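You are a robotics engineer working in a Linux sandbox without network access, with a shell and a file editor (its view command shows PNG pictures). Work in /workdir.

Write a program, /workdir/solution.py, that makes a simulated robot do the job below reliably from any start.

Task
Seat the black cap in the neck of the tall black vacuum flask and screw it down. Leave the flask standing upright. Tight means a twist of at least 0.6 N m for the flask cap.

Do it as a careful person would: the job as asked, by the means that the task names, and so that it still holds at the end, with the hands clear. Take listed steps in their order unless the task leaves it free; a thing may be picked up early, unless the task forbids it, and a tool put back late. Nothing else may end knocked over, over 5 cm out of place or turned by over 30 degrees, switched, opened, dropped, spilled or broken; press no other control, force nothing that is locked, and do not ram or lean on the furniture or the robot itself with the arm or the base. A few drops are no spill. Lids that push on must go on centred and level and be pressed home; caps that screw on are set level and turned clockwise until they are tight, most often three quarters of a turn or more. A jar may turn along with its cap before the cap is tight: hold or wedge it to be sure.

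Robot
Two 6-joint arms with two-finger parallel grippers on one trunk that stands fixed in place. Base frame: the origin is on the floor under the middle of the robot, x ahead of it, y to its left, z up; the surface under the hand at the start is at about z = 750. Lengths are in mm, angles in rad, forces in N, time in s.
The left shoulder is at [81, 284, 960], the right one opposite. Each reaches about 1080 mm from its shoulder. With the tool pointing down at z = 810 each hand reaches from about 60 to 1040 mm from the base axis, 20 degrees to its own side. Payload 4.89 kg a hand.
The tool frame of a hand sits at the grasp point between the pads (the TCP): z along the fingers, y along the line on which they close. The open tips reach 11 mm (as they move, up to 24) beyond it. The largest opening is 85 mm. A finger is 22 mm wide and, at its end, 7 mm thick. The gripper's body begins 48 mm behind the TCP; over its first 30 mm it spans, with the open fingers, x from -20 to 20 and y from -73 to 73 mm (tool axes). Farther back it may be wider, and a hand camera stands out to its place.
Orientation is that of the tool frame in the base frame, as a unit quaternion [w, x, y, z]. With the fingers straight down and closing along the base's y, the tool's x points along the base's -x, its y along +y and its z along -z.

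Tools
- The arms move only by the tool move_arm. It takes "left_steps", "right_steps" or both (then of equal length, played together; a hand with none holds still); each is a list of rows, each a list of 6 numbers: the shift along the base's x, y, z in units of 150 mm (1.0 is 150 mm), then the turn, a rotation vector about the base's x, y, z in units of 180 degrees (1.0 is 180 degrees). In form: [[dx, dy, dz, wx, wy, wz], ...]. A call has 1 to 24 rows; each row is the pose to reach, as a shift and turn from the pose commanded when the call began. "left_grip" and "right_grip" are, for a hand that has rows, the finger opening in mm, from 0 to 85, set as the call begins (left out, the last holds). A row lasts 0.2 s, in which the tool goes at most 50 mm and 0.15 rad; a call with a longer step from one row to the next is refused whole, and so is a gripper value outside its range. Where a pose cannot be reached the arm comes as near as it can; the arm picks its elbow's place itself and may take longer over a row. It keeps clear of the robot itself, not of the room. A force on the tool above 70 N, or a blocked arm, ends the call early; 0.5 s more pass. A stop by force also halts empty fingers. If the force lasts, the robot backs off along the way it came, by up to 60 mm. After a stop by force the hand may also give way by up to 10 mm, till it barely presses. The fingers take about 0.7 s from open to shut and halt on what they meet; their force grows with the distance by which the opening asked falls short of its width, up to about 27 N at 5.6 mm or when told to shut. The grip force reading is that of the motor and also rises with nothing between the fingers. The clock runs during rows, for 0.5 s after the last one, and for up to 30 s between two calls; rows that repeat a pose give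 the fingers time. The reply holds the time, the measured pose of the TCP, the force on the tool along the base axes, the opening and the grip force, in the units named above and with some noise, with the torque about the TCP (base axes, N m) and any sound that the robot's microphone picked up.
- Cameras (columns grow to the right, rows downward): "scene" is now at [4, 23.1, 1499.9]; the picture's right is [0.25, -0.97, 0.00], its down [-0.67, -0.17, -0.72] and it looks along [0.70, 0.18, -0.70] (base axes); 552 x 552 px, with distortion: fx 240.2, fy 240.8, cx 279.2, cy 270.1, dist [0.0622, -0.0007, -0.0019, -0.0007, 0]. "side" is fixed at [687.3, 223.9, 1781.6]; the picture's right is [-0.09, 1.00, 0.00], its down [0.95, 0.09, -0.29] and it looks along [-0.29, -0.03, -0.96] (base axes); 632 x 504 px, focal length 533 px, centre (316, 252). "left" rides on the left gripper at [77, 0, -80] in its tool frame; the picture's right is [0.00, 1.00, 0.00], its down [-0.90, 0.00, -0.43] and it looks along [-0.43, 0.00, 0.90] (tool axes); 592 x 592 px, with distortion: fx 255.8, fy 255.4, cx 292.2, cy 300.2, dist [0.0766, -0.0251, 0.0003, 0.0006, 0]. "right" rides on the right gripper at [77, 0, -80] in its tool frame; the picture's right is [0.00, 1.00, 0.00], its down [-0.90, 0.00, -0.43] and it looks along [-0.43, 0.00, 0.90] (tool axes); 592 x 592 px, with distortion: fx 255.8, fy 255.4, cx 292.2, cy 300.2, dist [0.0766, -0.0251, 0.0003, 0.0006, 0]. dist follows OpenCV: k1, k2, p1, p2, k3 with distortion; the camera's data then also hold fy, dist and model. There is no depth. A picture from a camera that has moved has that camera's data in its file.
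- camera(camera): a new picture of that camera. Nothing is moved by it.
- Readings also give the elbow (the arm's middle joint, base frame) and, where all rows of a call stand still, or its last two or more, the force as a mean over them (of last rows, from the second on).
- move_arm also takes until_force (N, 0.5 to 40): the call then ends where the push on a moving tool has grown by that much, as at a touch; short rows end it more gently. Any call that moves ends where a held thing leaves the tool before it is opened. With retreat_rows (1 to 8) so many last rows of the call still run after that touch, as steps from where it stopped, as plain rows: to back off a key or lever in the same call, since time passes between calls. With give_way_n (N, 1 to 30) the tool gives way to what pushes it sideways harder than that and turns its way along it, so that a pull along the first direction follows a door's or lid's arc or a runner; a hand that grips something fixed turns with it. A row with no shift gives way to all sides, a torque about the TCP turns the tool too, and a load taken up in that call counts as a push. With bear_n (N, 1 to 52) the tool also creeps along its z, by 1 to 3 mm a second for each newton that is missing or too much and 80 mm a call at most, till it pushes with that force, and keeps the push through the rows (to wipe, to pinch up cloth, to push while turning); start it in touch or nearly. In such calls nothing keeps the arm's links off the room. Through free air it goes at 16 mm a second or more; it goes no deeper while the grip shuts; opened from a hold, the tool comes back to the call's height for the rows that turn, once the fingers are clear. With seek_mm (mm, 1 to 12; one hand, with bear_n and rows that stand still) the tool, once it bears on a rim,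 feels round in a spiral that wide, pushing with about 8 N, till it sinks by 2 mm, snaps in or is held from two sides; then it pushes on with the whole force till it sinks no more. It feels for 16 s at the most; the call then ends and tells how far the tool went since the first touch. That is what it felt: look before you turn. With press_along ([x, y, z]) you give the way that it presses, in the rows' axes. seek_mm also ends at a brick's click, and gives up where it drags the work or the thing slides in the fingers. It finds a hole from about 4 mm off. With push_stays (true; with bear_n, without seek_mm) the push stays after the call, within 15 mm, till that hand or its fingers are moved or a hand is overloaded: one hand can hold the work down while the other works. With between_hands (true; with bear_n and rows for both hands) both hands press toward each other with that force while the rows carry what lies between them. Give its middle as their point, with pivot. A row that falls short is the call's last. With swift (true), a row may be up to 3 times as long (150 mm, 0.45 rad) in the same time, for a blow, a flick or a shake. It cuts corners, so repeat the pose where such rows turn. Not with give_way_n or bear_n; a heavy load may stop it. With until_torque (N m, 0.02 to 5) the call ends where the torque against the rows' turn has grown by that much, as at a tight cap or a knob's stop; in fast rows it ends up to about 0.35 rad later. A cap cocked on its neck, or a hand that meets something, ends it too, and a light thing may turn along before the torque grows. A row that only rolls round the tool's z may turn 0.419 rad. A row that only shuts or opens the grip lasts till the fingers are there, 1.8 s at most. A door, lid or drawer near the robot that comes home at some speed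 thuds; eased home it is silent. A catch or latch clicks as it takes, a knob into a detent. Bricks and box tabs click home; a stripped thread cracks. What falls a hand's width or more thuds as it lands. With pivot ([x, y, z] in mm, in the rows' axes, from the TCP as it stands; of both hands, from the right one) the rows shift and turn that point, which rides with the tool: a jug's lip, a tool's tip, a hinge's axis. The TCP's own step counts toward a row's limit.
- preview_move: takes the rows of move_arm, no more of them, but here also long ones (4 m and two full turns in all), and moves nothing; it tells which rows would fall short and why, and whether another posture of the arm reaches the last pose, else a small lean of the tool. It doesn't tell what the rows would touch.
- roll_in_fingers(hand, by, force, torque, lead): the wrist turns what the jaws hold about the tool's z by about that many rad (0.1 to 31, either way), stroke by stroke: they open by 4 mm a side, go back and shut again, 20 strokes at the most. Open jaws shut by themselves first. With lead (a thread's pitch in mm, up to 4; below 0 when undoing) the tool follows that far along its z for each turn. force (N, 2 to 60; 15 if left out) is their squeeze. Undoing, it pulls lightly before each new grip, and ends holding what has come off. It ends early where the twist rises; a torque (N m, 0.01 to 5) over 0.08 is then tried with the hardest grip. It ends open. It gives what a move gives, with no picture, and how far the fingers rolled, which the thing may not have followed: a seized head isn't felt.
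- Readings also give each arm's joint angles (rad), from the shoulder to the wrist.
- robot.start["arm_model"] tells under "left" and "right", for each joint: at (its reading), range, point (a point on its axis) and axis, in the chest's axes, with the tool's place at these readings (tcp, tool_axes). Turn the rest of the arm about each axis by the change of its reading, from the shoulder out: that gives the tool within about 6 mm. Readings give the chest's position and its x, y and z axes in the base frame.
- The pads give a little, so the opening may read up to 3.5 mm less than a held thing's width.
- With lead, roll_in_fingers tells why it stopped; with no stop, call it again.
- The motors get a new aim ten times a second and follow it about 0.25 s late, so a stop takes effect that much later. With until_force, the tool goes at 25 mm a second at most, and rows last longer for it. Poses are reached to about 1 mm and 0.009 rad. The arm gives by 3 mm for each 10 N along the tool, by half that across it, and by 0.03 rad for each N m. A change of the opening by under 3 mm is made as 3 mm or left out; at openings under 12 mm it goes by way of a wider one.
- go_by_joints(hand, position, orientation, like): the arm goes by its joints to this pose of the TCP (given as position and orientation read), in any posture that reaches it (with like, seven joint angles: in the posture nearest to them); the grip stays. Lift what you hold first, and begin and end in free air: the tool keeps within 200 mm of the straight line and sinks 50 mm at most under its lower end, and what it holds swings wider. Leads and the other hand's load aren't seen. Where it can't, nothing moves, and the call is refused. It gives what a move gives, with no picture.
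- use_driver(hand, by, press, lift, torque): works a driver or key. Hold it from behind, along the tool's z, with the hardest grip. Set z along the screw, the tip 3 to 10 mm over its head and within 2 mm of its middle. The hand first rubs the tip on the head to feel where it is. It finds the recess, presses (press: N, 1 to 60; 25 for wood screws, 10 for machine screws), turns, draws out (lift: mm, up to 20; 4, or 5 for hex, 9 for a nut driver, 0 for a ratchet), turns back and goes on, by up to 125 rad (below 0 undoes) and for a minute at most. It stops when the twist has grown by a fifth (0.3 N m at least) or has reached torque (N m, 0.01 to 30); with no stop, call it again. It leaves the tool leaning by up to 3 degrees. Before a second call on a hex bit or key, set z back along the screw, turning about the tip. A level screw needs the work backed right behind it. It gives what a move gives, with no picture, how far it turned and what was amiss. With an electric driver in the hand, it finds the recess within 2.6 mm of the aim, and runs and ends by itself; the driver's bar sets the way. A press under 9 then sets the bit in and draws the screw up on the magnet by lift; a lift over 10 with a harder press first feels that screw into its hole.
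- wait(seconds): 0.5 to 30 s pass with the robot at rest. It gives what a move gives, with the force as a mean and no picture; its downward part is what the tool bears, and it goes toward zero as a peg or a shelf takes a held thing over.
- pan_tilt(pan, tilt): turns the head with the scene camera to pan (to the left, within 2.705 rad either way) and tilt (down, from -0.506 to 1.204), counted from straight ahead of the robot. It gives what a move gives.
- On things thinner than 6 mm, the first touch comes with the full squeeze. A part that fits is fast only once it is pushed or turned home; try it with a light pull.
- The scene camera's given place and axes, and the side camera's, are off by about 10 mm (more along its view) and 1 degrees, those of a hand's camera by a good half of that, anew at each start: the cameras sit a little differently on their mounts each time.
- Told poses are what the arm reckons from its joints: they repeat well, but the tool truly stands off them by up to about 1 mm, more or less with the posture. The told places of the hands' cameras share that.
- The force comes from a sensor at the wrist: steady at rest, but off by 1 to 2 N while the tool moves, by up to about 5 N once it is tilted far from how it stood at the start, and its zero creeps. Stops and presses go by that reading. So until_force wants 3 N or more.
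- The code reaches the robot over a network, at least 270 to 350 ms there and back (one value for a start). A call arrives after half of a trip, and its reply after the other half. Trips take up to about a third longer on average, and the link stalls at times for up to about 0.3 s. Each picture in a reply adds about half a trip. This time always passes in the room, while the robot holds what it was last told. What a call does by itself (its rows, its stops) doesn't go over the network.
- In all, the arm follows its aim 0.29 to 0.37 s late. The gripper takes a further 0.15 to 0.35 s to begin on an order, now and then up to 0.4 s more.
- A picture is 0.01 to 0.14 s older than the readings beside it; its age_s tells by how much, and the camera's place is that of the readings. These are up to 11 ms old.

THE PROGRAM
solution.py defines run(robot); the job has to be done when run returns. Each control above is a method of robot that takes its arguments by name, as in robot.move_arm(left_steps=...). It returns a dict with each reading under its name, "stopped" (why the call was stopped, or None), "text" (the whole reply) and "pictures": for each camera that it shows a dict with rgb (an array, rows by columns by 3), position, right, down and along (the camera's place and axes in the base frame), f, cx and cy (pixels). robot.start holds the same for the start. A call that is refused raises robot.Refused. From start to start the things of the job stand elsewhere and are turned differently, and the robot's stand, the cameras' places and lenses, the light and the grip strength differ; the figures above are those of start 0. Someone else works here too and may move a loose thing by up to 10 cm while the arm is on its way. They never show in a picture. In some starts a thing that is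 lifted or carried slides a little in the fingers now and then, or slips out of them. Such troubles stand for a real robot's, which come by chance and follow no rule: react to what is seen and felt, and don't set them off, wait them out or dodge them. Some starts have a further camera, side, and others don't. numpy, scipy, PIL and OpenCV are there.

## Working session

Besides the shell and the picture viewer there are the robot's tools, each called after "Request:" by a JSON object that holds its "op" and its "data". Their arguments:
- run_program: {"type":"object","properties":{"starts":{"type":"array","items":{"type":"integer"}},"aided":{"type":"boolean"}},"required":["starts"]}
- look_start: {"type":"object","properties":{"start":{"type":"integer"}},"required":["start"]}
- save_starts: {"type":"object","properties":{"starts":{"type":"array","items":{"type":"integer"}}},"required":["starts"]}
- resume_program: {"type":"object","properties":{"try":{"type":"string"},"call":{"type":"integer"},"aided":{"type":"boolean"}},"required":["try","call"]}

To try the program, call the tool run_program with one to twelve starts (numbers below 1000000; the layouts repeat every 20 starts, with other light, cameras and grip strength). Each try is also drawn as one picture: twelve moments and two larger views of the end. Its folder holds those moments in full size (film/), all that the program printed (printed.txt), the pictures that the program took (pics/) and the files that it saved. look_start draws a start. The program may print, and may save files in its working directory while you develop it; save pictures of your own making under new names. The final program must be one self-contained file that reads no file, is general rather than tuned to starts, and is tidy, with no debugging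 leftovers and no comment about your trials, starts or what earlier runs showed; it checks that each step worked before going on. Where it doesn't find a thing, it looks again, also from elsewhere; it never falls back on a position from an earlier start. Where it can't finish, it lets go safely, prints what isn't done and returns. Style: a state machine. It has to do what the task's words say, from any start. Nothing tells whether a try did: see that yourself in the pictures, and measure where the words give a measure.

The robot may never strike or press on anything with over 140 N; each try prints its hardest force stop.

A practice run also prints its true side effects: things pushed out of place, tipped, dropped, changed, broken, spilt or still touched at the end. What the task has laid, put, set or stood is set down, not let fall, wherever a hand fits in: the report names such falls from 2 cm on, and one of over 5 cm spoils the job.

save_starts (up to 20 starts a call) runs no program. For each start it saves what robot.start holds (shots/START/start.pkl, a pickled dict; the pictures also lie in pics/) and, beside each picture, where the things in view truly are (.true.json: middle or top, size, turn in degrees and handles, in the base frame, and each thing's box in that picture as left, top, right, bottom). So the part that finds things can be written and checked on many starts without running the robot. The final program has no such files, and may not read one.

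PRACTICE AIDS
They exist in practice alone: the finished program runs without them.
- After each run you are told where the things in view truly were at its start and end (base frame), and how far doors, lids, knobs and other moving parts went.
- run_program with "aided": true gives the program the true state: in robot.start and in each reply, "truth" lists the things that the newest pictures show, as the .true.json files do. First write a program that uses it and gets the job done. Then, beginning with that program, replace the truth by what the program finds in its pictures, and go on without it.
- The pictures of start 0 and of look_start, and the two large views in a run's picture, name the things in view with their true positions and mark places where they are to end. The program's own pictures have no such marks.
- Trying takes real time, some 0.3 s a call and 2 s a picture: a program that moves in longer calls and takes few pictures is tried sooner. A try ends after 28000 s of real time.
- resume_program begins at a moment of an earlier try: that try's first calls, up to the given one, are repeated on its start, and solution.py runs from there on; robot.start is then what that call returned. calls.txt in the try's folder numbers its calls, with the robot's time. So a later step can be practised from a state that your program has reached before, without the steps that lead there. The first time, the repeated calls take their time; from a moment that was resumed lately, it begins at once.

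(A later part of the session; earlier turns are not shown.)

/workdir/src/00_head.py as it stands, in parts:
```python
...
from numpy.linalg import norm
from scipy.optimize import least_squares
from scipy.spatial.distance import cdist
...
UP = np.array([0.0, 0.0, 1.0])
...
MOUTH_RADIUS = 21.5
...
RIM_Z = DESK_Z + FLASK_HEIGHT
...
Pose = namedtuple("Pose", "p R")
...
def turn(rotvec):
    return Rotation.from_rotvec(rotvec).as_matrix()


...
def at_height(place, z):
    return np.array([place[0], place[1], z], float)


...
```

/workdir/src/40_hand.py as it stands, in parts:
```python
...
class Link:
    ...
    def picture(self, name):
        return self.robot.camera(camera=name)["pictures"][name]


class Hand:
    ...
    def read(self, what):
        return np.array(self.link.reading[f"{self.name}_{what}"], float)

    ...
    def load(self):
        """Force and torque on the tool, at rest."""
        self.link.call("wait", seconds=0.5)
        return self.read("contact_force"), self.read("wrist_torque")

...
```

View /workdir/pics/scenes.png

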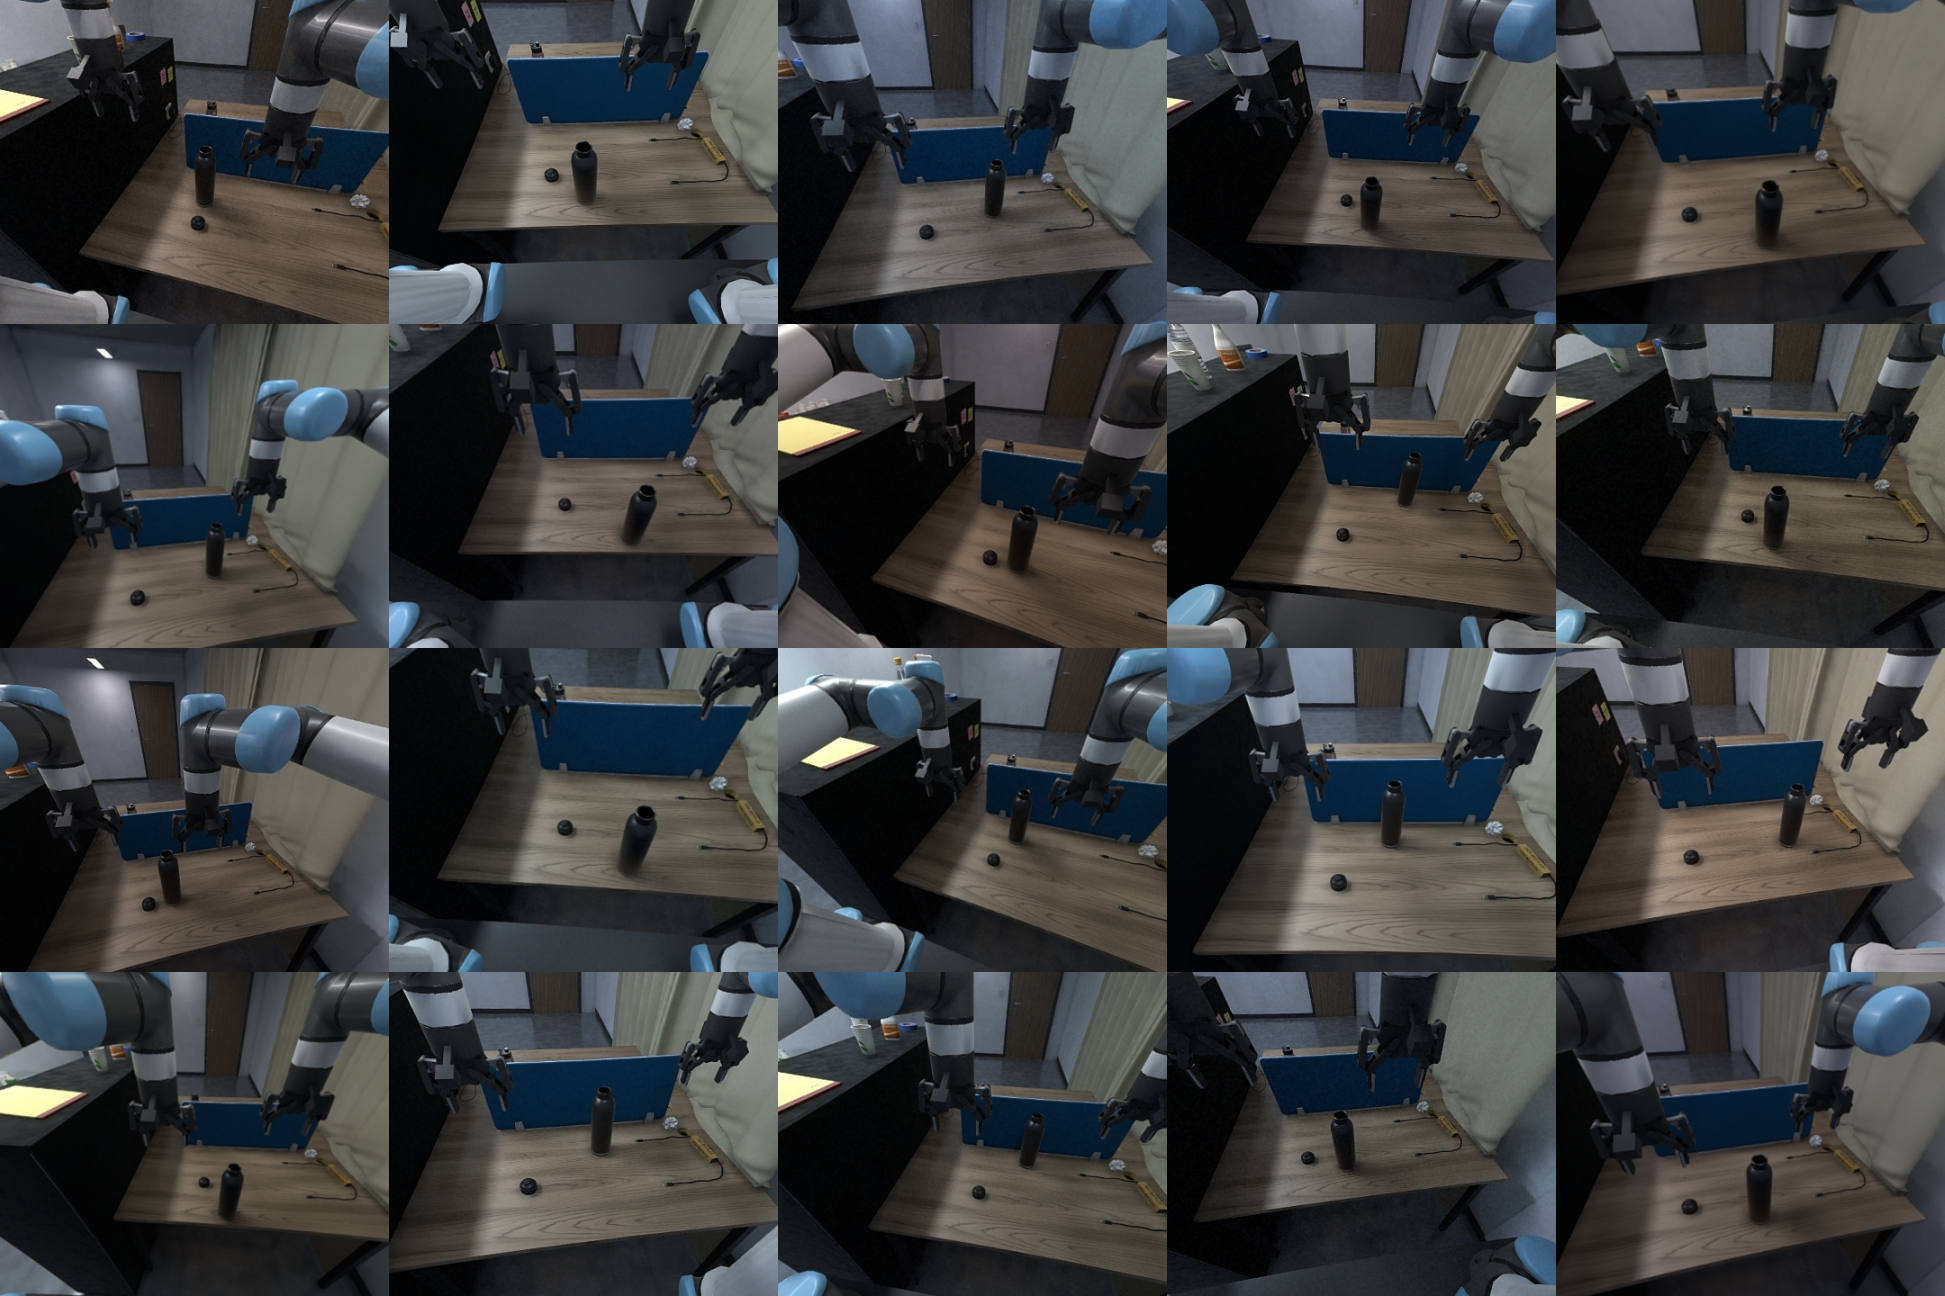

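```bash
cd /workdir && python3 -c "
import pickle,cv2,numpy as np,glob
fs=sorted(glob.glob('runs/012_start22/*.pkl'))[:20]
ims=[]
for f in fs:
    d=pickle.load(open(f,'rb')); im=d['pic']['rgb']; im=(255*(im/255)**0.6).astype(np.uint8)
    im=cv2.resize(im,(392,392),interpolation=cv2.INTER_AREA); cv2.putText(im,f.split('/')[-1],(5,15),0,0.5,(255,255,0)); ims.append(im)
cv2.imwrite('pics/m.png',np.vstack([np.hstack(ims[i*5:i*5+5]) for i in range(4)])[...,::-1])
fs=sorted(glob.glob('runs/01[2456]*/*lost.pkl'));print(fs)
ims=[]
for f in fs:
    d=pickle.load(open(f,'rb')); im=d['pic']['rgb']; im=(255*(im/255)**0.6).astype(np.uint8)
    im=cv2.resize(im,(592,592),interpolation=cv2.INTER_AREA); cv2.putText(im,f,(5,15),0,0.5,(255,255,0)); ims.append(im)
cv2.imwrite('pics/m2.png',np.vstack([np.hstack(ims[i*3:i*3+3]) for i in range(2)])[...,::-1])
"
```

```text
['runs/012_start26/15_lost.pkl', 'runs/012_start33/15_lost.pkl', 'runs/015_start46/03_lost.pkl', 'runs/015_start46/04_lost.pkl', 'runs/016_start68/03_lost.pkl', 'runs/016_start68/04_lost.pkl']
```

View /workdir/pics/m.png

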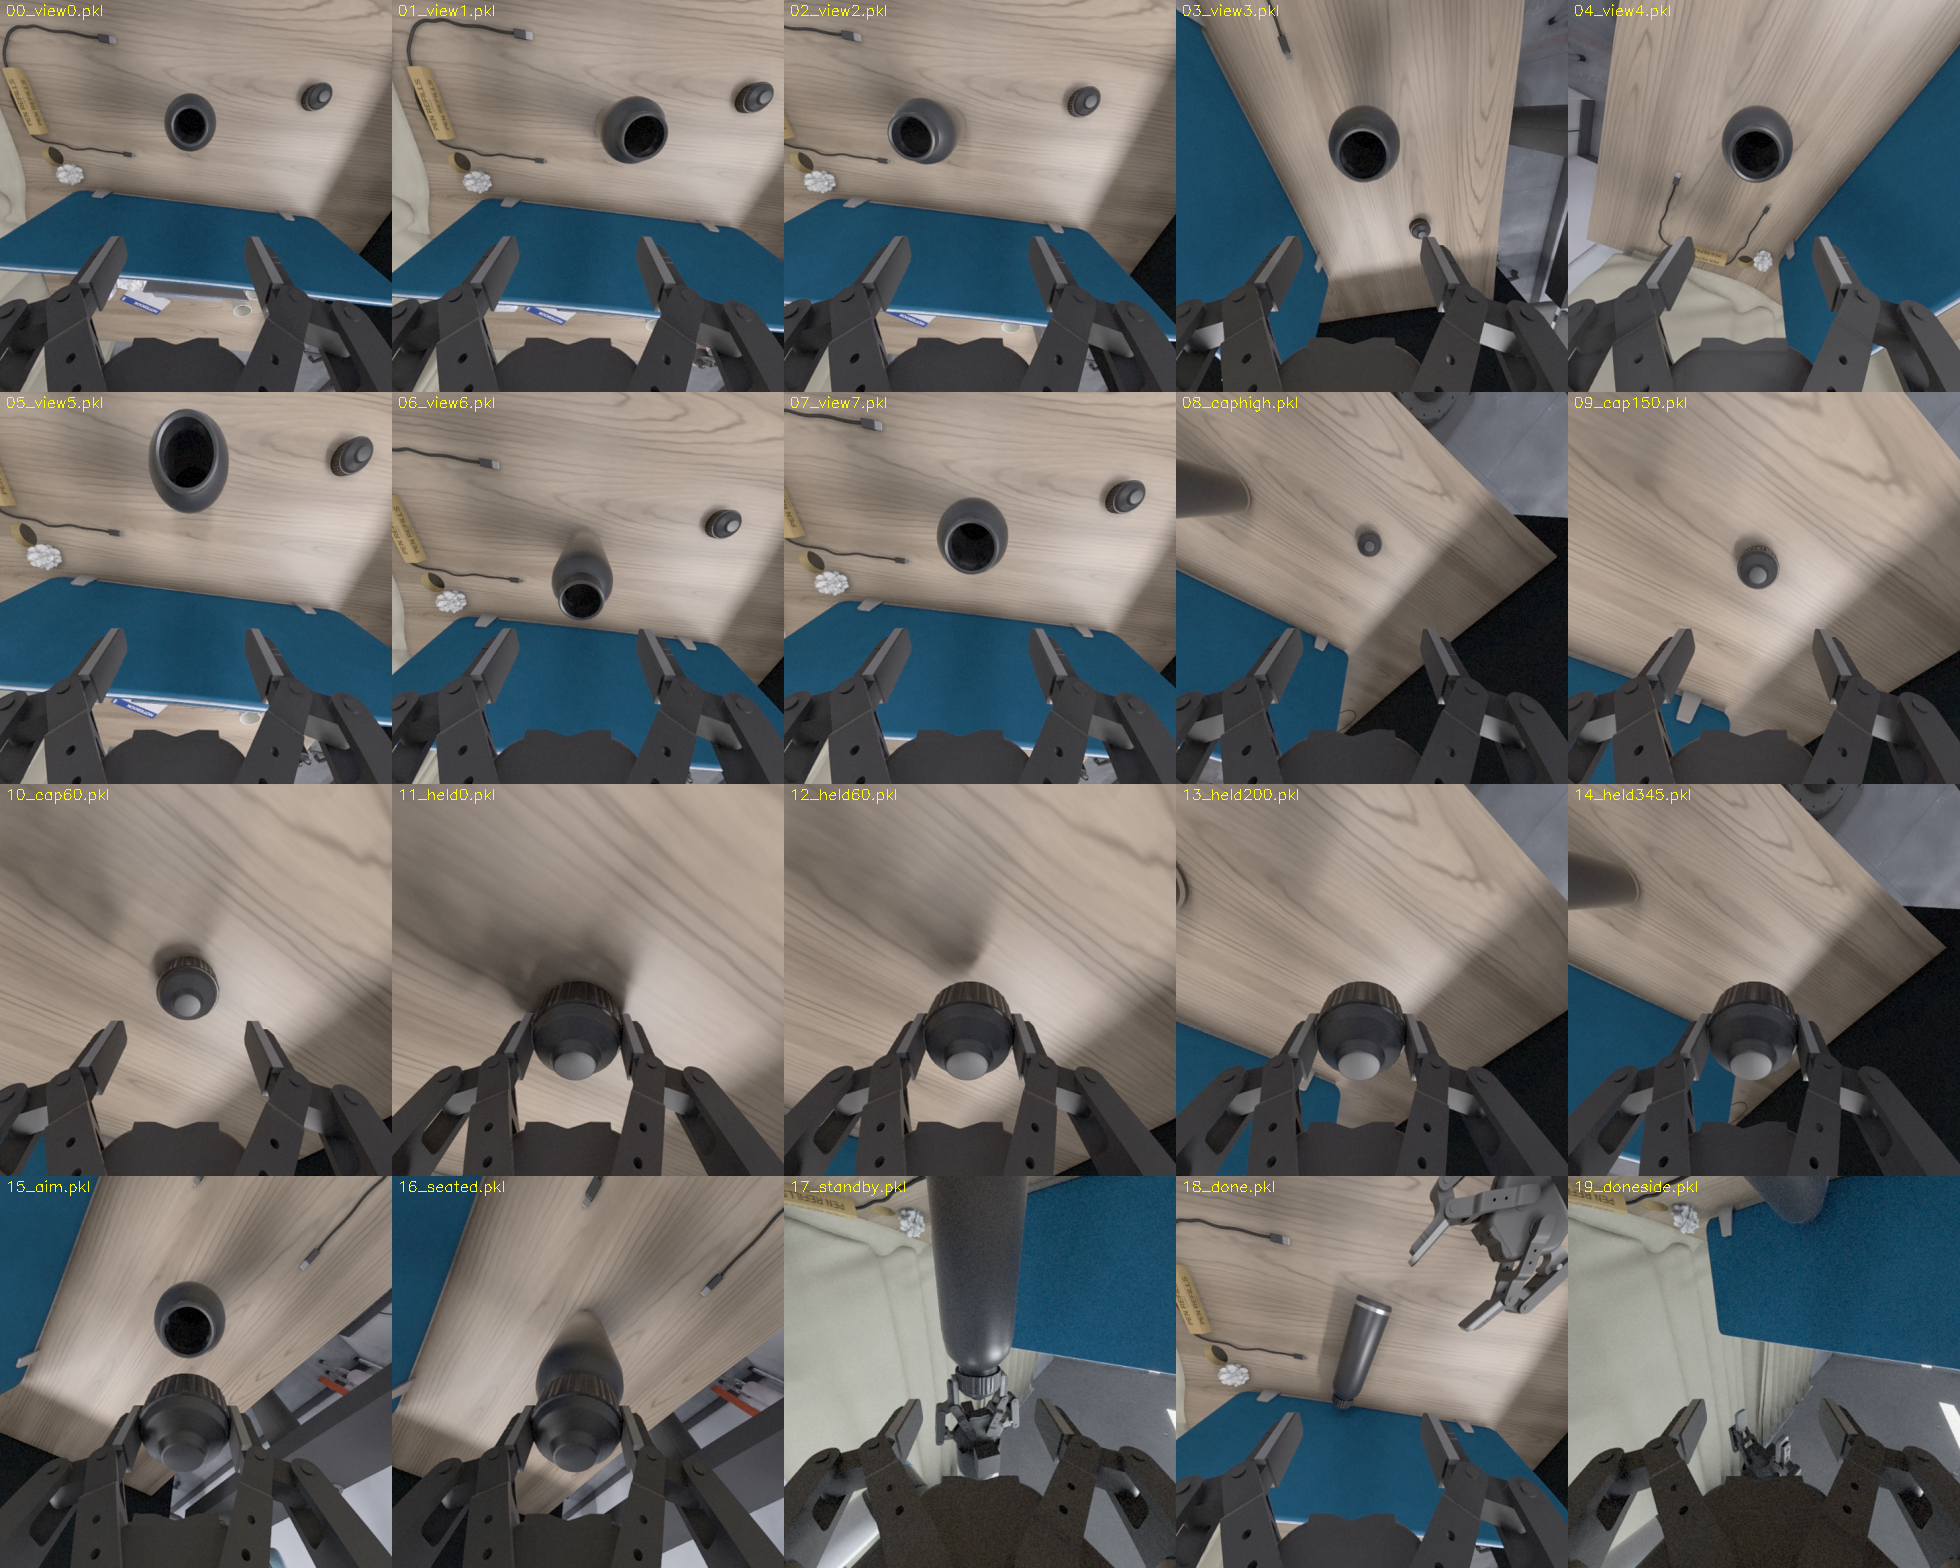

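View /workdir/pics/m2.png

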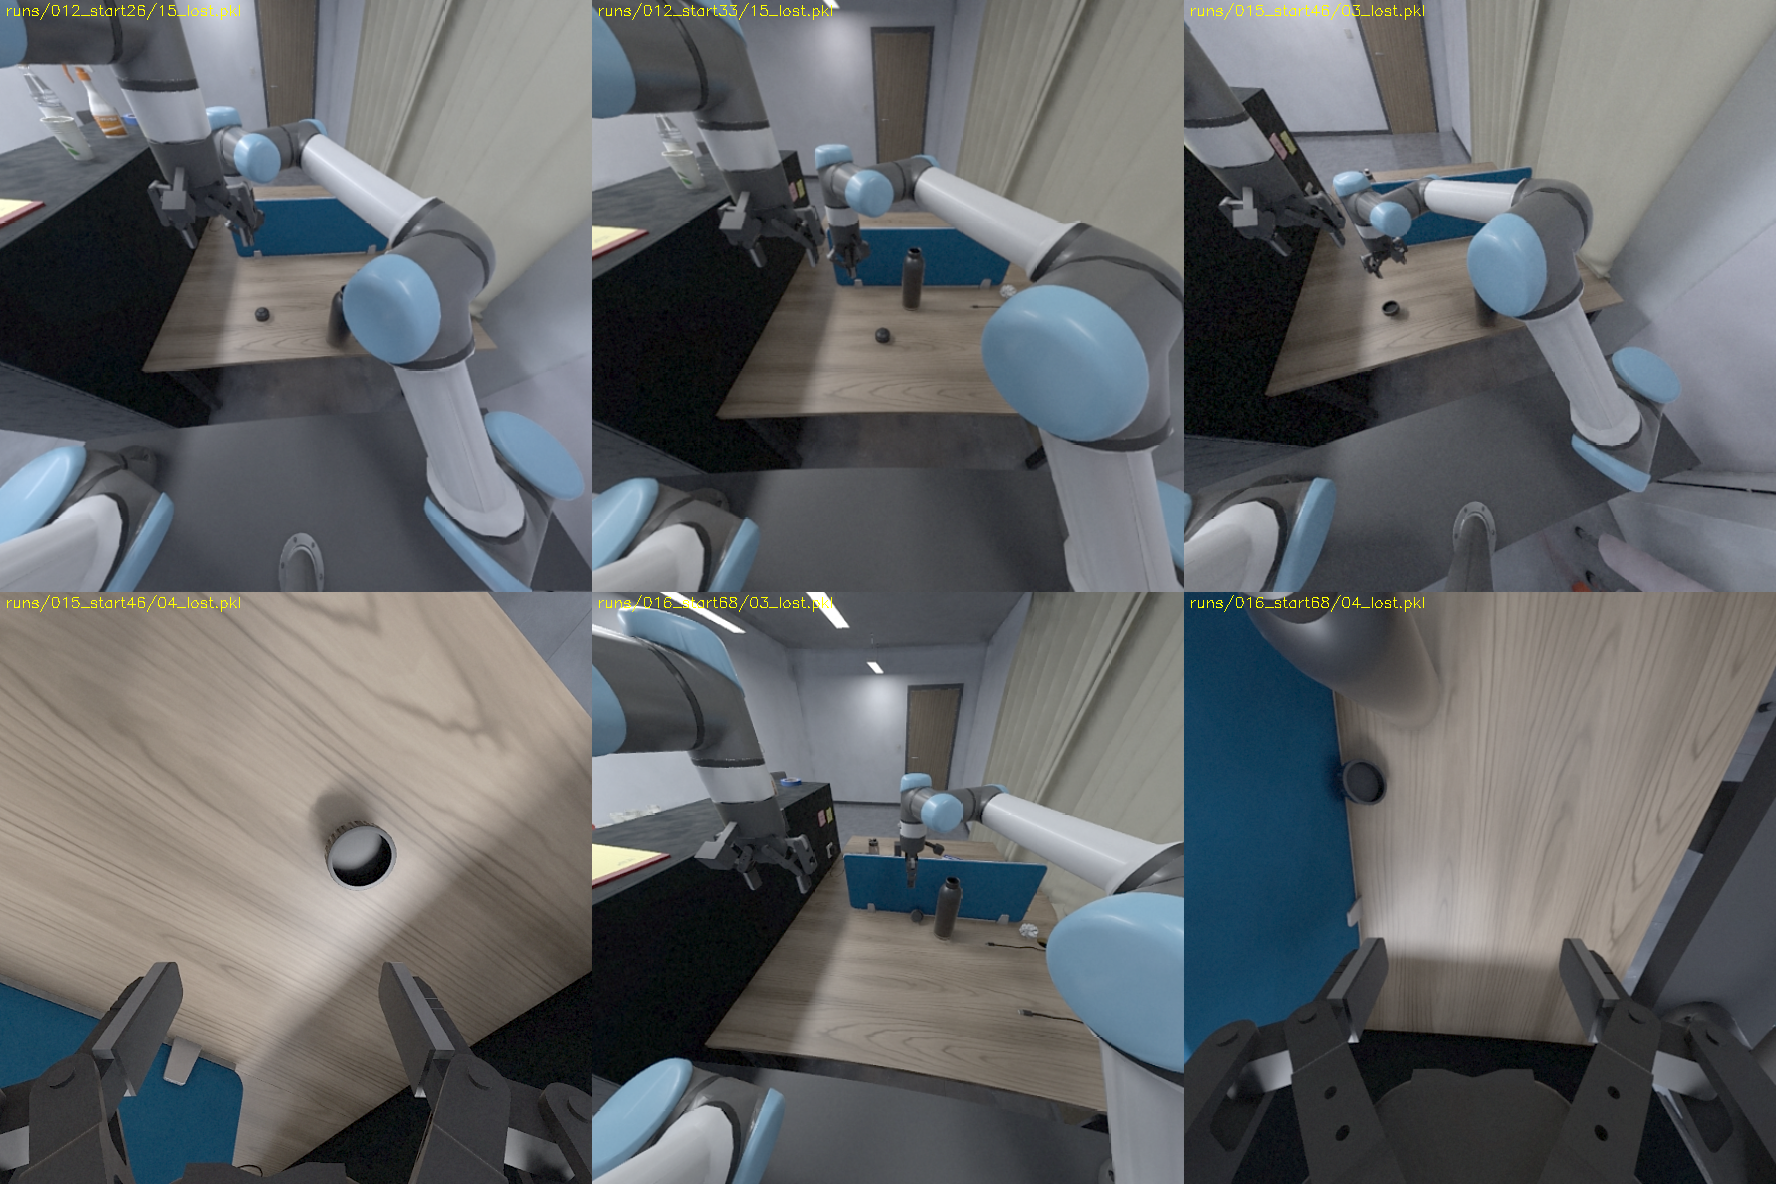

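```bash
cd /workdir && python3 -c "
import pickle,cv2,numpy as np,glob
fs=sorted(glob.glob('runs/01[2456]*/*aim.pkl'))[::3][:12]
ims=[]
for f in fs:
    d=pickle.load(open(f,'rb')); im=d['pic']['rgb']; im=(255*(im/255)**0.55).astype(np.uint8)
    im=cv2.resize(im[160:470,192:392],None,fx=1.65,fy=1.65,interpolation=cv2.INTER_CUBIC); cv2.putText(im,f[5:16],(5,15),0,0.5,(255,255,0)); ims.append(im)
cv2.imwrite('pics/m.png',np.vstack([np.hstack(ims[i*6:i*6+6]) for i in range(2)])[...,::-1])
"; ls runs/003_start0 runs/004_start0
```

```text
runs/003_start0:
calls.txt
cap_top1.pkl
cap_top2.pkl
cap_top3.pkl
film
film.png
fl_side0.pkl
fl_side1.pkl
fl_side2.pkl
fl_side3.pkl
fl_top1.pkl
fl_top2.pkl
pics
printed.txt
sc.pkl
sd.pkl
solution.py

runs/004_start0:
calls.txt
cap_side0.pkl
cap_side1.pkl
cap_side2.pkl
cap_side3.pkl
film
film.png
held0.pkl
held1.pkl
held2.pkl
over0.pkl
over1.pkl
pics
printed.txt
seat0.pkl
seat1.pkl
seat1l.pkl
solution.py
```

View /workdir/pics/m.png

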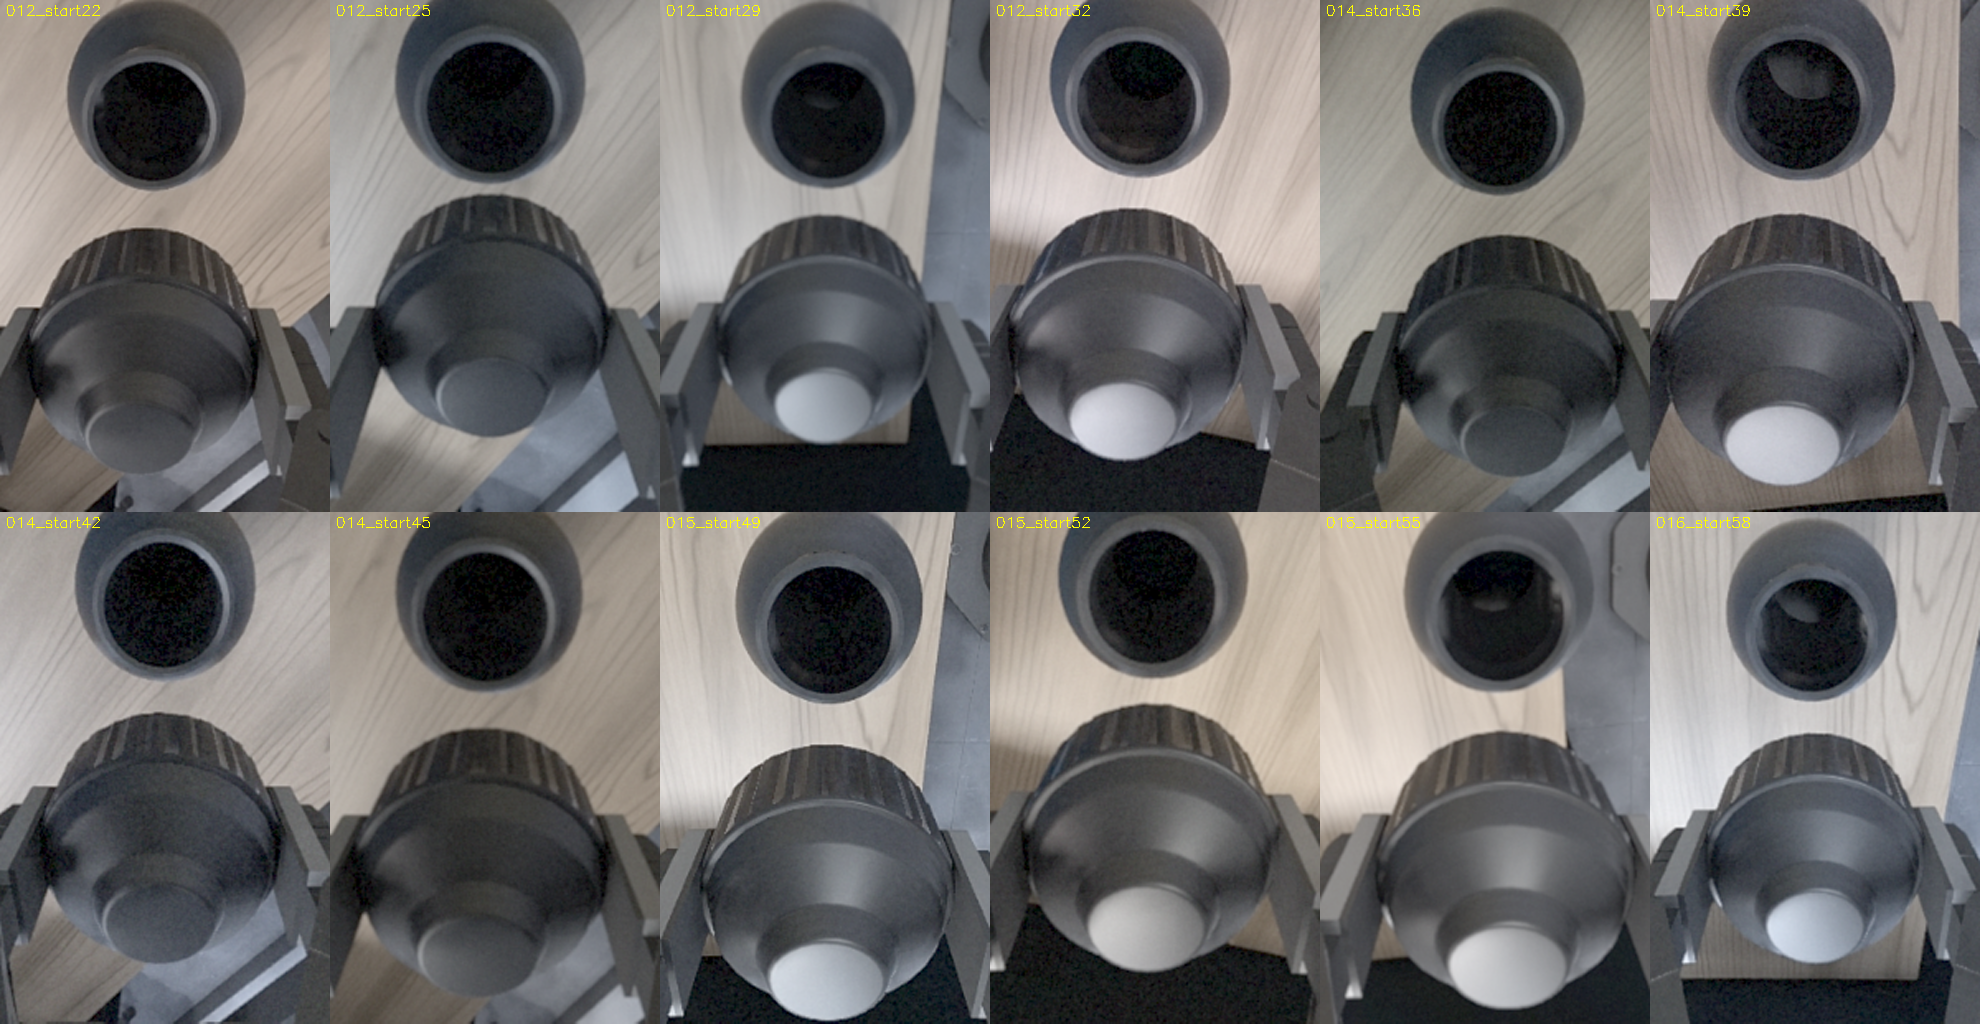

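```bash
cd /workdir && cat > src/30_vision.py <<'EOF'


# ---------------------------------------------------------------- seeing

class View:
    """A picture with its camera's geometry."""

    def __init__(self, picture, mount=None):
        self.told = Pose(np.array(picture["position"], float),
                         np.column_stack([picture[axis] for axis in ("right", "down", "along")]))
        self.focus = np.array([picture["f"], picture.get("fy", picture["f"])])
        self.middle = np.array([picture["cx"], picture["cy"]])
        self.distortion = picture.get("dist", np.zeros(5))
        self.shade = np.sqrt(cv2.GaussianBlur(np.float32(picture["rgb"]), (0, 0), 0.8) + 4)
        self.remount(np.zeros(6) if mount is None else mount)

    def remount(self, mount):
        """Correct the told place by a shift (mm) and a turn (mrad) in the camera's axes."""
        self.place = self.told.p + self.told.R @ mount[:3]
        self.axes = self.told.R @ turn(mount[3:] / 1000)

    def project(self, points):
        local = (points - self.place) @ self.axes
        depth = np.maximum(local[..., 2], 1.0)
        x, y = np.clip(local[..., 0] / depth, -1.5, 1.5), np.clip(local[..., 1] / depth, -1.5, 1.5)
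        k1, k2, p1, p2, k3 = self.distortion
        r2 = x * x + y * y
        gain = 1 + r2 * (k1 + r2 * (k2 + r2 * k3))
        return self.middle + self.focus * np.stack(
            [x * gain + 2 * p1 * x * y + p2 * (r2 + 2 * x * x),
             y * gain + p1 * (r2 + 2 * y * y) + 2 * p2 * x * y], axis=-1)

    def sample(self, pixels):
        """The colours at some pixels; nan beyond the picture."""
        rows, columns = pixels[..., 1], pixels[..., 0]
        return np.stack([map_coordinates(self.shade[..., channel], [rows, columns], order=1, cval=np.nan)
                         for channel in range(3)], axis=-1)


def unit(vectors):
    return vectors / norm(vectors, axis=-1, keepdims=True)


def spokes(axis, count):
    """Unit vectors all round an axis, or round each of many."""
    first = unit(np.cross(axis, [0.31, 0.95, 0.02]))[..., None, :]
    angles = np.linspace(0, 2 * np.pi, count, endpoint=False)[:, None]
    return np.cos(angles) * first + np.sin(angles) * np.cross(axis[..., None, :], first)


def find_edges(view, points, outward, reach):
    """Near each point of an outline, the pixel where dark gives way to lighter.

    Gives these pixels, the outline's normals in the picture and how clear each edge is.
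    """
    pixels = view.project(points)
    normals = unit(view.project(points + 0.1 * outward) - pixels)
    steps = np.arange(-reach - 1, reach + 1.01, 0.25)
    colours = view.sample(pixels[:, None] + steps[:, None] * normals[:, None])
    rise = np.nan_to_num((colours[:, 8:] - colours[:, :-8]).mean(axis=-1))
    steps = steps[4:-4]
    peak = np.argmax(rise * np.exp(-0.5 * (steps / reach) ** 2), axis=1)
    height = rise[np.arange(len(peak)), peak]
    near = np.abs(steps - steps[peak, None]) <= 1.5
    weights = np.maximum(rise - 0.7 * height[:, None], 0) * near + 1e-9
    offsets = weights @ steps / weights.sum(axis=1)
    return pixels + offsets[:, None] * normals, normals, np.clip(height / 1.5, 0, 1)


def fit_outline(views, outline, guess, reaches=(5, 3, 2)):
    """Adjust the numbers of outline(numbers, view) till it lies on the edges in the views.

    Gives the numbers and, for each view, the share of the outline that found its edge.
    """
    def misses(numbers):
        return [np.sum((view.project(outline(numbers, view)[0]) - pixels) * normals, axis=1)
                for view, (pixels, normals, _) in zip(views, edges)]

    numbers = np.array(guess, float)
    for reach in reaches:
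        edges = [find_edges(view, *outline(numbers, view), reach) for view in views]
        weights = np.concatenate([clear for _, _, clear in edges])
        start = numbers
        numbers = least_squares(
            lambda trial: np.append(weights * np.concatenate(misses(trial)), 0.01 * (trial - start)),
            start, loss="cauchy", f_scale=reach / 5, diff_step=None, max_nfev=15).x
    return numbers, [np.mean((abs(miss) < 1) & (clear > 0.4))
                     for miss, (_, _, clear) in zip(misses(numbers), edges)]


def grid(centre, span, step):
    offsets = np.arange(-span, span + step / 2, step)
    return np.array(list(product(offsets, offsets))) + centre[:2]


def contrast(view, inner, outer):
    """How much lighter the outer points are than their inner partners, from -1 to 1."""
    inside, outside = view.sample(view.project(inner)), view.sample(view.project(outer))
    return np.nan_to_num(np.clip(np.log(outside / inside).mean(axis=-1) / 0.35, -1, 1))


def mouth_outline(place, view=None):
    outward = spokes(UP, 72)
    return np.append(place[:2], RIM_Z) + MOUTH_RADIUS * outward, outward


def find_mouth(view, near, span):
    """The place of the flask's black mouth within span of a guess, or None."""
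    places = grid(near, span, 2.0)
    centres = np.column_stack([places, np.full(len(places), RIM_Z)])[:, None]
    outward = spokes(UP, 20)
    scores = contrast(view, centres + (MOUTH_RADIUS - 3) * outward, centres + (MOUTH_RADIUS + 2.5) * outward)
    place, (share,) = fit_outline([view], mouth_outline, places[np.argmax(scores.mean(axis=1))])
    return place, share
EOF
sed -i 's/^from scipy.optimize import least_squares/from scipy.ndimage import map_coordinates\nfrom scipy.optimize import least_squares/' src/00_head.py
cat > dev/load.py <<'EOF'
import glob,pickle,time,sys
for f in sorted(glob.glob('/workdir/src/[0-4]*.py')): exec(compile(open(f).read(),f,'exec'))
np.set_printoptions(precision=2,suppress=True,linewidth=220)
def L(f): return pickle.load(open(f,'rb'))
def draw(view,rgb,pts,centre,half=110,s=3,cols=((255,255,0),(255,0,0),(0,255,0),(0,255,255))):
    c=np.round(view.project(np.array(centre,float))).astype(int)
    im=cv2.copyMakeBorder((255*(rgb/255)**0.55).astype(np.uint8),600,600,600,600,0)
    im=im[600+c[1]-half:600+c[1]+half,600+c[0]-half:600+c[0]+half]
    im=np.ascontiguousarray(cv2.resize(im,None,fx=s,fy=s,interpolation=cv2.INTER_CUBIC))
    for P,col in zip(pts,cols):
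        for u in (view.project(P)-c+half+0.5)*s-0.5: cv2.circle(im,tuple(int(v) for v in np.round(u)),1,col,-1)
    return im
def mosaic(n,ims,w):
    ims=list(ims)+[ims[0]*0]*(-len(ims)%w)
    cv2.imwrite(n,np.vstack([np.hstack(ims[i:i+w]) for i in range(0,len(ims),w)])[...,::-1])
EOF
cat > dev/tv1.py <<'EOF'
exec(open('/workdir/dev/load.py').read())
for r in sorted(glob.glob('runs/01[12]_*')):
    ds=[L(f) for f in sorted(glob.glob(r+'/*_view*.pkl'))]
    if len(ds)<5: continue
    tf=np.array(ds[0]['truth']['vacuum flask']['centre'][:2]); t=time.time()
    views=[View(d['pic']) for d in ds]
    fs=[find_mouth(v,tf+5,40) for v in views]
    print(r,len(ds),np.array([f[1] for f in fs]),np.array([f[0]-tf for f in fs]).ravel().round(1),time.time()-t)
EOF
python3 dev/tv1.py
```

```text
runs/011_start21 8 [0.86 0.94 0.96 0.68 0.67 0.96 0.76 0.76] [-2.1  2.7 -3.5  1.9 -1.1  3.3 -4.8 -0.9  1.8  1.1 -1.7  1.  -3.8  4.5 -2.1  2.4] 0.5989882946014404
runs/012_start22 8 [1.   0.67 0.76 0.5  0.47 0.51 0.64 0.53] [ 5.9 -4.2  6.4 -6.4  5.8 -1.8  7.9  3.5 -0.9 -6.4  8.6 -4.5  3.8 -4.   6.2 -3.9] 0.6505391597747803
runs/012_start23 8 [0.58 0.53 0.5  0.54 0.36 0.33 0.39 0.33] [-6.7  0.7 -3.8  2.3 -9.  -2.5  0.5 -5.5 -4.7  6.1 -7.7 -0.8 -2.7 -2.6 -6.4 -3.4] 0.7561366558074951
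runs/012_start24 8 [0.9  0.65 0.93 0.53 0.44 0.56 0.51 0.57] [-4.7 -1.1 -3.5 -2.4 -6.   0.3 -0.6 -5.8 -2.1  4.8 -3.6  0.1 -6.1 -1.9 -4.6 -0.9] 0.5623650550842285
runs/012_start25 8 [0.92 0.78 0.54 0.42 0.5  0.36 0.57 0.43] [-2.  -1.4 -0.4  0.  -2.3 -3.8  1.9 -1.7 -0.7  1.6 -2.  -1.1  0.3 -0.9 -1.1 -1. ] 0.7066159248352051
runs/012_start26 8 [1.   1.   0.93 1.   1.   0.99 1.   1.  ] [ 4.2  6.9  5.   6.2  3.7  7.1 -3.1  8.3  5.5 -2.1  5.2  6.5  3.6  5.8  4.7  6.1] 0.45938873291015625
runs/012_start27 8 [1.   1.   0.96 1.   1.   1.   0.97 1.  ] [ 3.   4.8  2.7  3.9  3.1  4.6 -2.7  3.8  5.4 -1.9  3.2  4.   2.   4.6  3.   3.7] 0.4826836585998535
runs/012_start28 8 [1.   0.82 0.99 0.53 0.51 0.58 0.83 0.56] [-1.2  4.4 -0.3  2.  -2.2  5.9 -3.5  1.7  1.3  3.8  0.2  4.6 -3.7  3.4 -1.4  3.9] 0.5497994422912598
runs/012_start29 8 [0.6  0.4  0.54 0.46 0.39 0.36 0.56 0.51] [ 4.1 -2.2  2.1 -4.1  4.6  0.3  3.3  4.  -1.8 -3.6  5.1 -4.5  0.7  0.6  3.  -0.8] 0.6608173847198486
runs/012_start30 8 [1.   1.   0.83 0.88 0.85 0.57 0.99 0.82] [ -6.4  -7.8  -5.8  -7.5  -6.7  -8.5   5.1  -6.6 -11.    1.8  -6.9  -7.4  -5.4  -7.8  -5.7  -8.1] 0.5642056465148926
runs/012_start31 8 [1.   1.   0.9  0.97 1.   1.   1.   1.  ] [-0.2  5.2 -0.   4.5  0.5  5.5 -5.5  2.8  4.1 -0.3  0.6  4.6 -0.1  4.8  0.6  4.7] 0.4488101005554199
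runs/012_start32 8 [0.79 0.49 0.78 0.5  0.65 0.53 0.75 0.57] [-5.2 -5.4 -4.9 -7.5 -4.9 -2.9  4.5 -4.9 -7.8  4.6 -2.1 -5.2 -6.7 -4.1 -5.5 -4.1] 0.5912044048309326
runs/012_start33 8 [1.   1.   0.79 0.93 0.67 0.86 0.89 1.  ] [-5.5 -3.5 -4.6 -3.4 -5.1 -3.7  1.3 -6.  -4.4  3.  -5.4 -3.6 -3.5 -3.1 -4.9 -3.3] 0.49754953384399414
```

```bash
cd /workdir && cat > dev/tv2.py <<'EOF'
exec(open('/workdir/dev/load.py').read())
def calibrate(views,places,free_r=True):
    seen=[v.project(at_height(p,RIM_Z)) for v,p in zip(views,places)]
    def ring(n,view):
        view.remount(n[:6]); o=spokes(UP,72)
        return at_height(n[6:8],RIM_Z)+(MOUTH_RADIUS+n[8])*o,o
    def miss(n):
        return np.concatenate([v.project(ring(n,v)[0].mean(0))-s for v,s in zip(views,seen)]+[n[:6]/30,n[8:]])
    g=least_squares(miss,[0]*6+[*np.mean(places,0),0]).x
    n,sh=fit_outline(views,ring,g,(3,2,2))
    for v in views: v.remount(n[:6])
    return g,n,sh
out={}
for r in sorted(glob.glob('runs/01[12]_*')):
    ds=[L(f) for f in sorted(glob.glob(r+'/*_view*.pkl'))]
    if len(ds)<5: continue
    tf=np.array(ds[0]['truth']['vacuum flask']['centre'][:2]); t=time.time()
    views=[View(d['pic']) for d in ds]
    fs=[find_mouth(v,tf+5,40) for v in views]
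    g,n,sh=calibrate(views,[f[0] for f in fs])
    print(r,g[:6],n[:6],'err',n[6:8]-tf,'r',n[8].round(2),np.array(sh),round(time.time()-t,1))
    print('     ',np.array([find_mouth(v,tf,10)[0]-n[6:8] for v in views]).ravel())
    out[r]=n
pickle.dump(out,open('dev/mounts.pkl','wb'))
EOF
python3 dev/tv2.py; python3 -c "
import json,glob
print({tuple(t['foot_top_z']) for f in glob.glob('/workdir/shots/*/pics/*.true.json') for t in json.load(open(f))['things'] if 'flask' in t['name']})"
```

```text
runs/011_start21 [-1.53  2.28 -3.12 -9.35 -8.51  8.64] [-1.61  2.64 -2.77 -8.77 -6.95  8.56] err [-1.07 -1.2 ] r 0.13 [1.   1.   0.99 1.   1.   1.   0.93 1.  ] 1.2
      [ 0.31  0.1   0.02  0.07 -0.07 -0.15 -0.09 -0.03 -0.03  0.05 -0.09  0.05 -0.09  0.14 -0.01  0.05]
runs/012_start22 [  6.21  -5.19  -8.59 -17.    -5.25   2.74] [  6.87  -4.29  -8.4  -15.14  -7.41   1.73] err [1.53 0.14] r 0.17 [0.99 1.   0.88 1.   1.   1.   0.93 1.  ] 1.3
      [ 0.06  0.03 -0.02 -0.05 -0.19 -0.03 -0.03 -0.03  0.04  0.1  -0.17 -0.05 -0.05 -0.   -0.07  0.04]
runs/012_start23 [  8.13  -0.37   7.3  -10.73 -14.42  -8.85] [  7.48  -0.81   9.79 -11.72  -9.16 -19.14] err [1.54 0.18] r 0.16 [0.93 1.   0.96 1.   1.   0.83 0.93 1.  ] 1.4
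      [ 0.07  0.02 -0.02 -0.09 -0.06  0.02 -0.03  0.01  0.07  0.05  0.04 -0.   -0.08  0.29 -0.19 -0.03]
runs/012_start24 [-2.18  5.56 -1.95 -5.11  7.39 -5.86] [-2.21  5.56 -2.38 -6.11  6.71 -5.89] err [ 0.6  -0.66] r 0.09 [0.97 1.   0.88 1.   1.   1.   1.   1.  ] 1.3
      [ 0.06  0.33  0.07 -0.19  0.06  0.05  0.04 -0.05 -0.02 -0.04 -0.24  0.04 -0.13  0.05  0.03  0.01]
runs/012_start25 [-0.32 -0.34  3.87 -7.42 12.44 -2.99] [ 0.09 -1.64  4.35 -9.33 12.38 -7.98] err [0.82 0.63] r 0.14 [0.93 0.99 0.9  1.   1.   1.   0.93 1.  ] 1.7
      [ 0.01  0.3   0.2  -0.25  0.04 -0.1   0.07 -0.06  0.02 -0.02 -0.27  0.05 -0.28  0.21 -0.15  0.01]
runs/012_start26 [-1.82 -6.47 -4.98 -6.45 -5.89 -6.51] [-1.85 -6.52 -5.11 -7.02 -5.46 -6.91] err [-0.85  1.43] r 0.15 [1.   1.   0.94 1.   1.   1.   1.   1.  ] 1.0
      [ 0.02  0.11  0.13  0.16 -0.18 -0.29 -0.   -0.02 -0.02  0.06 -0.12 -0.11 -0.18  0.05 -0.11  0.03]
runs/012_start27 [-4.25 -2.07 -2.01 -9.24 -5.93 -1.64] [ -4.32  -2.49  -2.21 -11.7   -5.29  -1.83] err [ 0.16 -0.57] r 0.14 [1.   1.   0.96 1.   1.   1.   0.92 1.  ] 1.0
      [ 0.47  0.21 -0.1  -0.08 -0.03 -0.2   0.05 -0.04  0.04 -0.02 -0.11  0.14 -0.22  0.4  -0.17 -0.04]
runs/012_start28 [-3.2   1.4  -5.22 -3.44  4.04 -2.95] [-2.51  1.51 -4.72 -2.59  0.47 -5.47] err [-0.64  1.24] r 0.18 [1.   1.   0.89 1.   1.   1.   0.99 1.  ] 1.3
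      [ 0.05  0.17  0.1  -0.22 -0.01 -0.04 -0.03  0.08  0.12  0.16 -0.34 -0.09 -0.2  -0.04 -0.06 -0.16]
runs/012_start29 [ 0.49 -2.38 -9.94 -0.67 -2.95  9.4 ] [  0.33  -1.32 -10.38  -0.66   1.26   2.75] err [-1.13  1.13] r 0.04 [1.   1.   1.   1.   1.   1.   0.92 1.  ] 1.6
      [ 0.34  0.04  0.2   0.07 -0.22 -0.03 -0.06  0.03  0.03  0.08 -0.06 -0.08  0.04  0.21 -0.03 -0.08]
runs/012_start30 [ 9.08 -0.88  2.   -3.66  3.36  0.74] [ 9.32 -1.71  1.29 -8.85  2.5  -1.25] err [-1.13  0.61] r 0.11 [1.   1.   0.88 1.   1.   0.97 0.88 1.  ] 1.4
      [ 0.2  -0.1  -0.08 -0.1  -0.05  0.01 -0.05 -0.07 -0.04  0.05 -0.17  0.15 -0.07  0.38  0.03 -0.06]
runs/012_start31 [-2.85 -3.76 -2.41 -4.4  -8.72  1.66] [-2.83 -4.01 -2.65 -6.11 -8.76  1.76] err [-1.22 -0.51] r 0.09 [0.99 1.   0.9  0.97 1.   1.   1.   1.  ] 1.2
      [-0.1   0.18  0.02 -0.16  0.14  0.04 -0.05 -0.15 -0.19 -0.01 -0.25  0.05  0.04 -0.02  0.1   0.06]
runs/012_start32 [ 5.9   4.24 -4.89 -3.19 12.63 -0.44] [  6.15   2.58  -5.01 -11.76  10.04  -1.93] err [-0.15  1.28] r 0.19 [0.97 1.   0.88 1.   1.   1.   0.89 1.  ] 1.5
      [-0.05 -0.03 -0.19  0.01 -0.04 -0.09  0.03 -0.16 -0.17 -0.07 -0.14  0.13  0.13 -0.   -0.2   0.19]
runs/012_start33 [ 1.5   4.35  4.51  0.67  1.81 -1.31] [ 1.53  3.62  4.6  -3.24  0.77  0.3 ] err [ 0.38 -0.21] r 0.02 [1.   0.74 0.79 1.   0.99 0.86 0.96 1.  ] 1.5
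      [ 0.04  0.08  0.52 -0.41 -0.28  0.38  0.05  0.04  0.07 -0.04 -0.04 -0.06  0.07  0.11 -0.11  0.01]
{(750.0, 795.0), (750.0, 1045.0)}
```

```bash
cd /workdir && cat > dev/tv3.py <<'EOF'
exec(open('/workdir/dev/load.py').read())
M=L('dev/mounts.pkl')
def sil(foot,axis,view,rings,count=72):
    outward=spokes(unit(foot+23*axis-view.place),count)
    for _ in range(3):
        along=outward@axis; across=outward-along[:,None]*axis
        ring=rings[np.argmax(np.outer(norm(across,axis=1),rings[:,0])+np.outer(along,rings[:,1]),axis=1)]
        points=foot+ring[:,:1]*unit(across)+ring[:,1:]*axis
        ray=unit(points-view.place)
        outward=unit(outward-np.sum(outward*ray,axis=1,keepdims=True)*ray)
    return points,outward
if __name__=='__main__':
  rings=np.array([(31,0),(31,27),(25,36),(11.5,45)],float)
  ims=[]
  for r in list(M)[1:5]:
    for tag in('caphigh','cap150','cap60','held0','held200'):
        d=L(glob.glob(r+f'/*_{tag}.pkl')[0]); v=View(d['pic'],M[r][:6])
        foot=np.array(d['truth']['flask cap']['centre'])-23*UP
        n,sh=fit_outline([v],lambda n,v:sil(at_height(n,foot[2]),UP,v,rings),foot[:2])
        print(r,tag,n-foot[:2],sh)
        f=at_height(n,foot[2]); o=spokes(UP,30)
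        half={'caphigh':30,'cap150':50,'cap60':75}.get(tag,100)
        ims.append(draw(v,d['pic']['rgb'],[sil(f,UP,v,rings)[0],f+45*UP+11.5*o,f+27*UP+31*o],f+23*UP,half,390/2/half))
  mosaic('pics/m.png',ims,5)
EOF
python3 dev/tv3.py
```

```text
runs/012_start22 caphigh [ 0.62 -1.47] [np.float64(0.7638888888888888)]
runs/012_start22 cap150 [ 0.5  -0.31] [np.float64(0.7222222222222222)]
runs/012_start22 cap60 [-0.5  -0.86] [np.float64(0.6111111111111112)]
runs/012_start22 held0 [ 1.41 -0.27] [np.float64(0.3611111111111111)]
runs/012_start22 held200 [ 2.02 -0.21] [np.float64(0.4583333333333333)]
runs/012_start23 caphigh [ 1.25 -0.82] [np.float64(0.9444444444444444)]
runs/012_start23 cap150 [0.52 0.09] [np.float64(0.9444444444444444)]
runs/012_start23 cap60 [1.51 0.2 ] [np.float64(0.6111111111111112)]
runs/012_start23 held0 [ 1.86 -0.58] [np.float64(0.4305555555555556)]
runs/012_start23 held200 [1.83 0.03] [np.float64(0.5138888888888888)]
runs/012_start24 caphigh [-1.04 -3.13] [np.float64(0.7083333333333334)]
runs/012_start24 cap150 [-1.22 -1.46] [np.float64(0.6388888888888888)]
runs/012_start24 cap60 [-1.38 -1.89] [np.float64(0.5833333333333334)]
runs/012_start24 held0 [-1.72  0.73] [np.float64(0.3333333333333333)]
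runs/012_start24 held200 [-0.14  0.18] [np.float64(0.2361111111111111)]
runs/012_start25 caphigh [ 1.39 -1.3 ] [np.float64(0.8055555555555556)]
runs/012_start25 cap150 [-0.1  -0.02] [np.float64(0.6388888888888888)]
runs/012_start25 cap60 [-0.57 -0.04] [np.float64(0.5972222222222222)]
runs/012_start25 held0 [0.76 0.65] [np.float64(0.2916666666666667)]
runs/012_start25 held200 [0.57 1.36] [np.float64(0.4166666666666667)]
```

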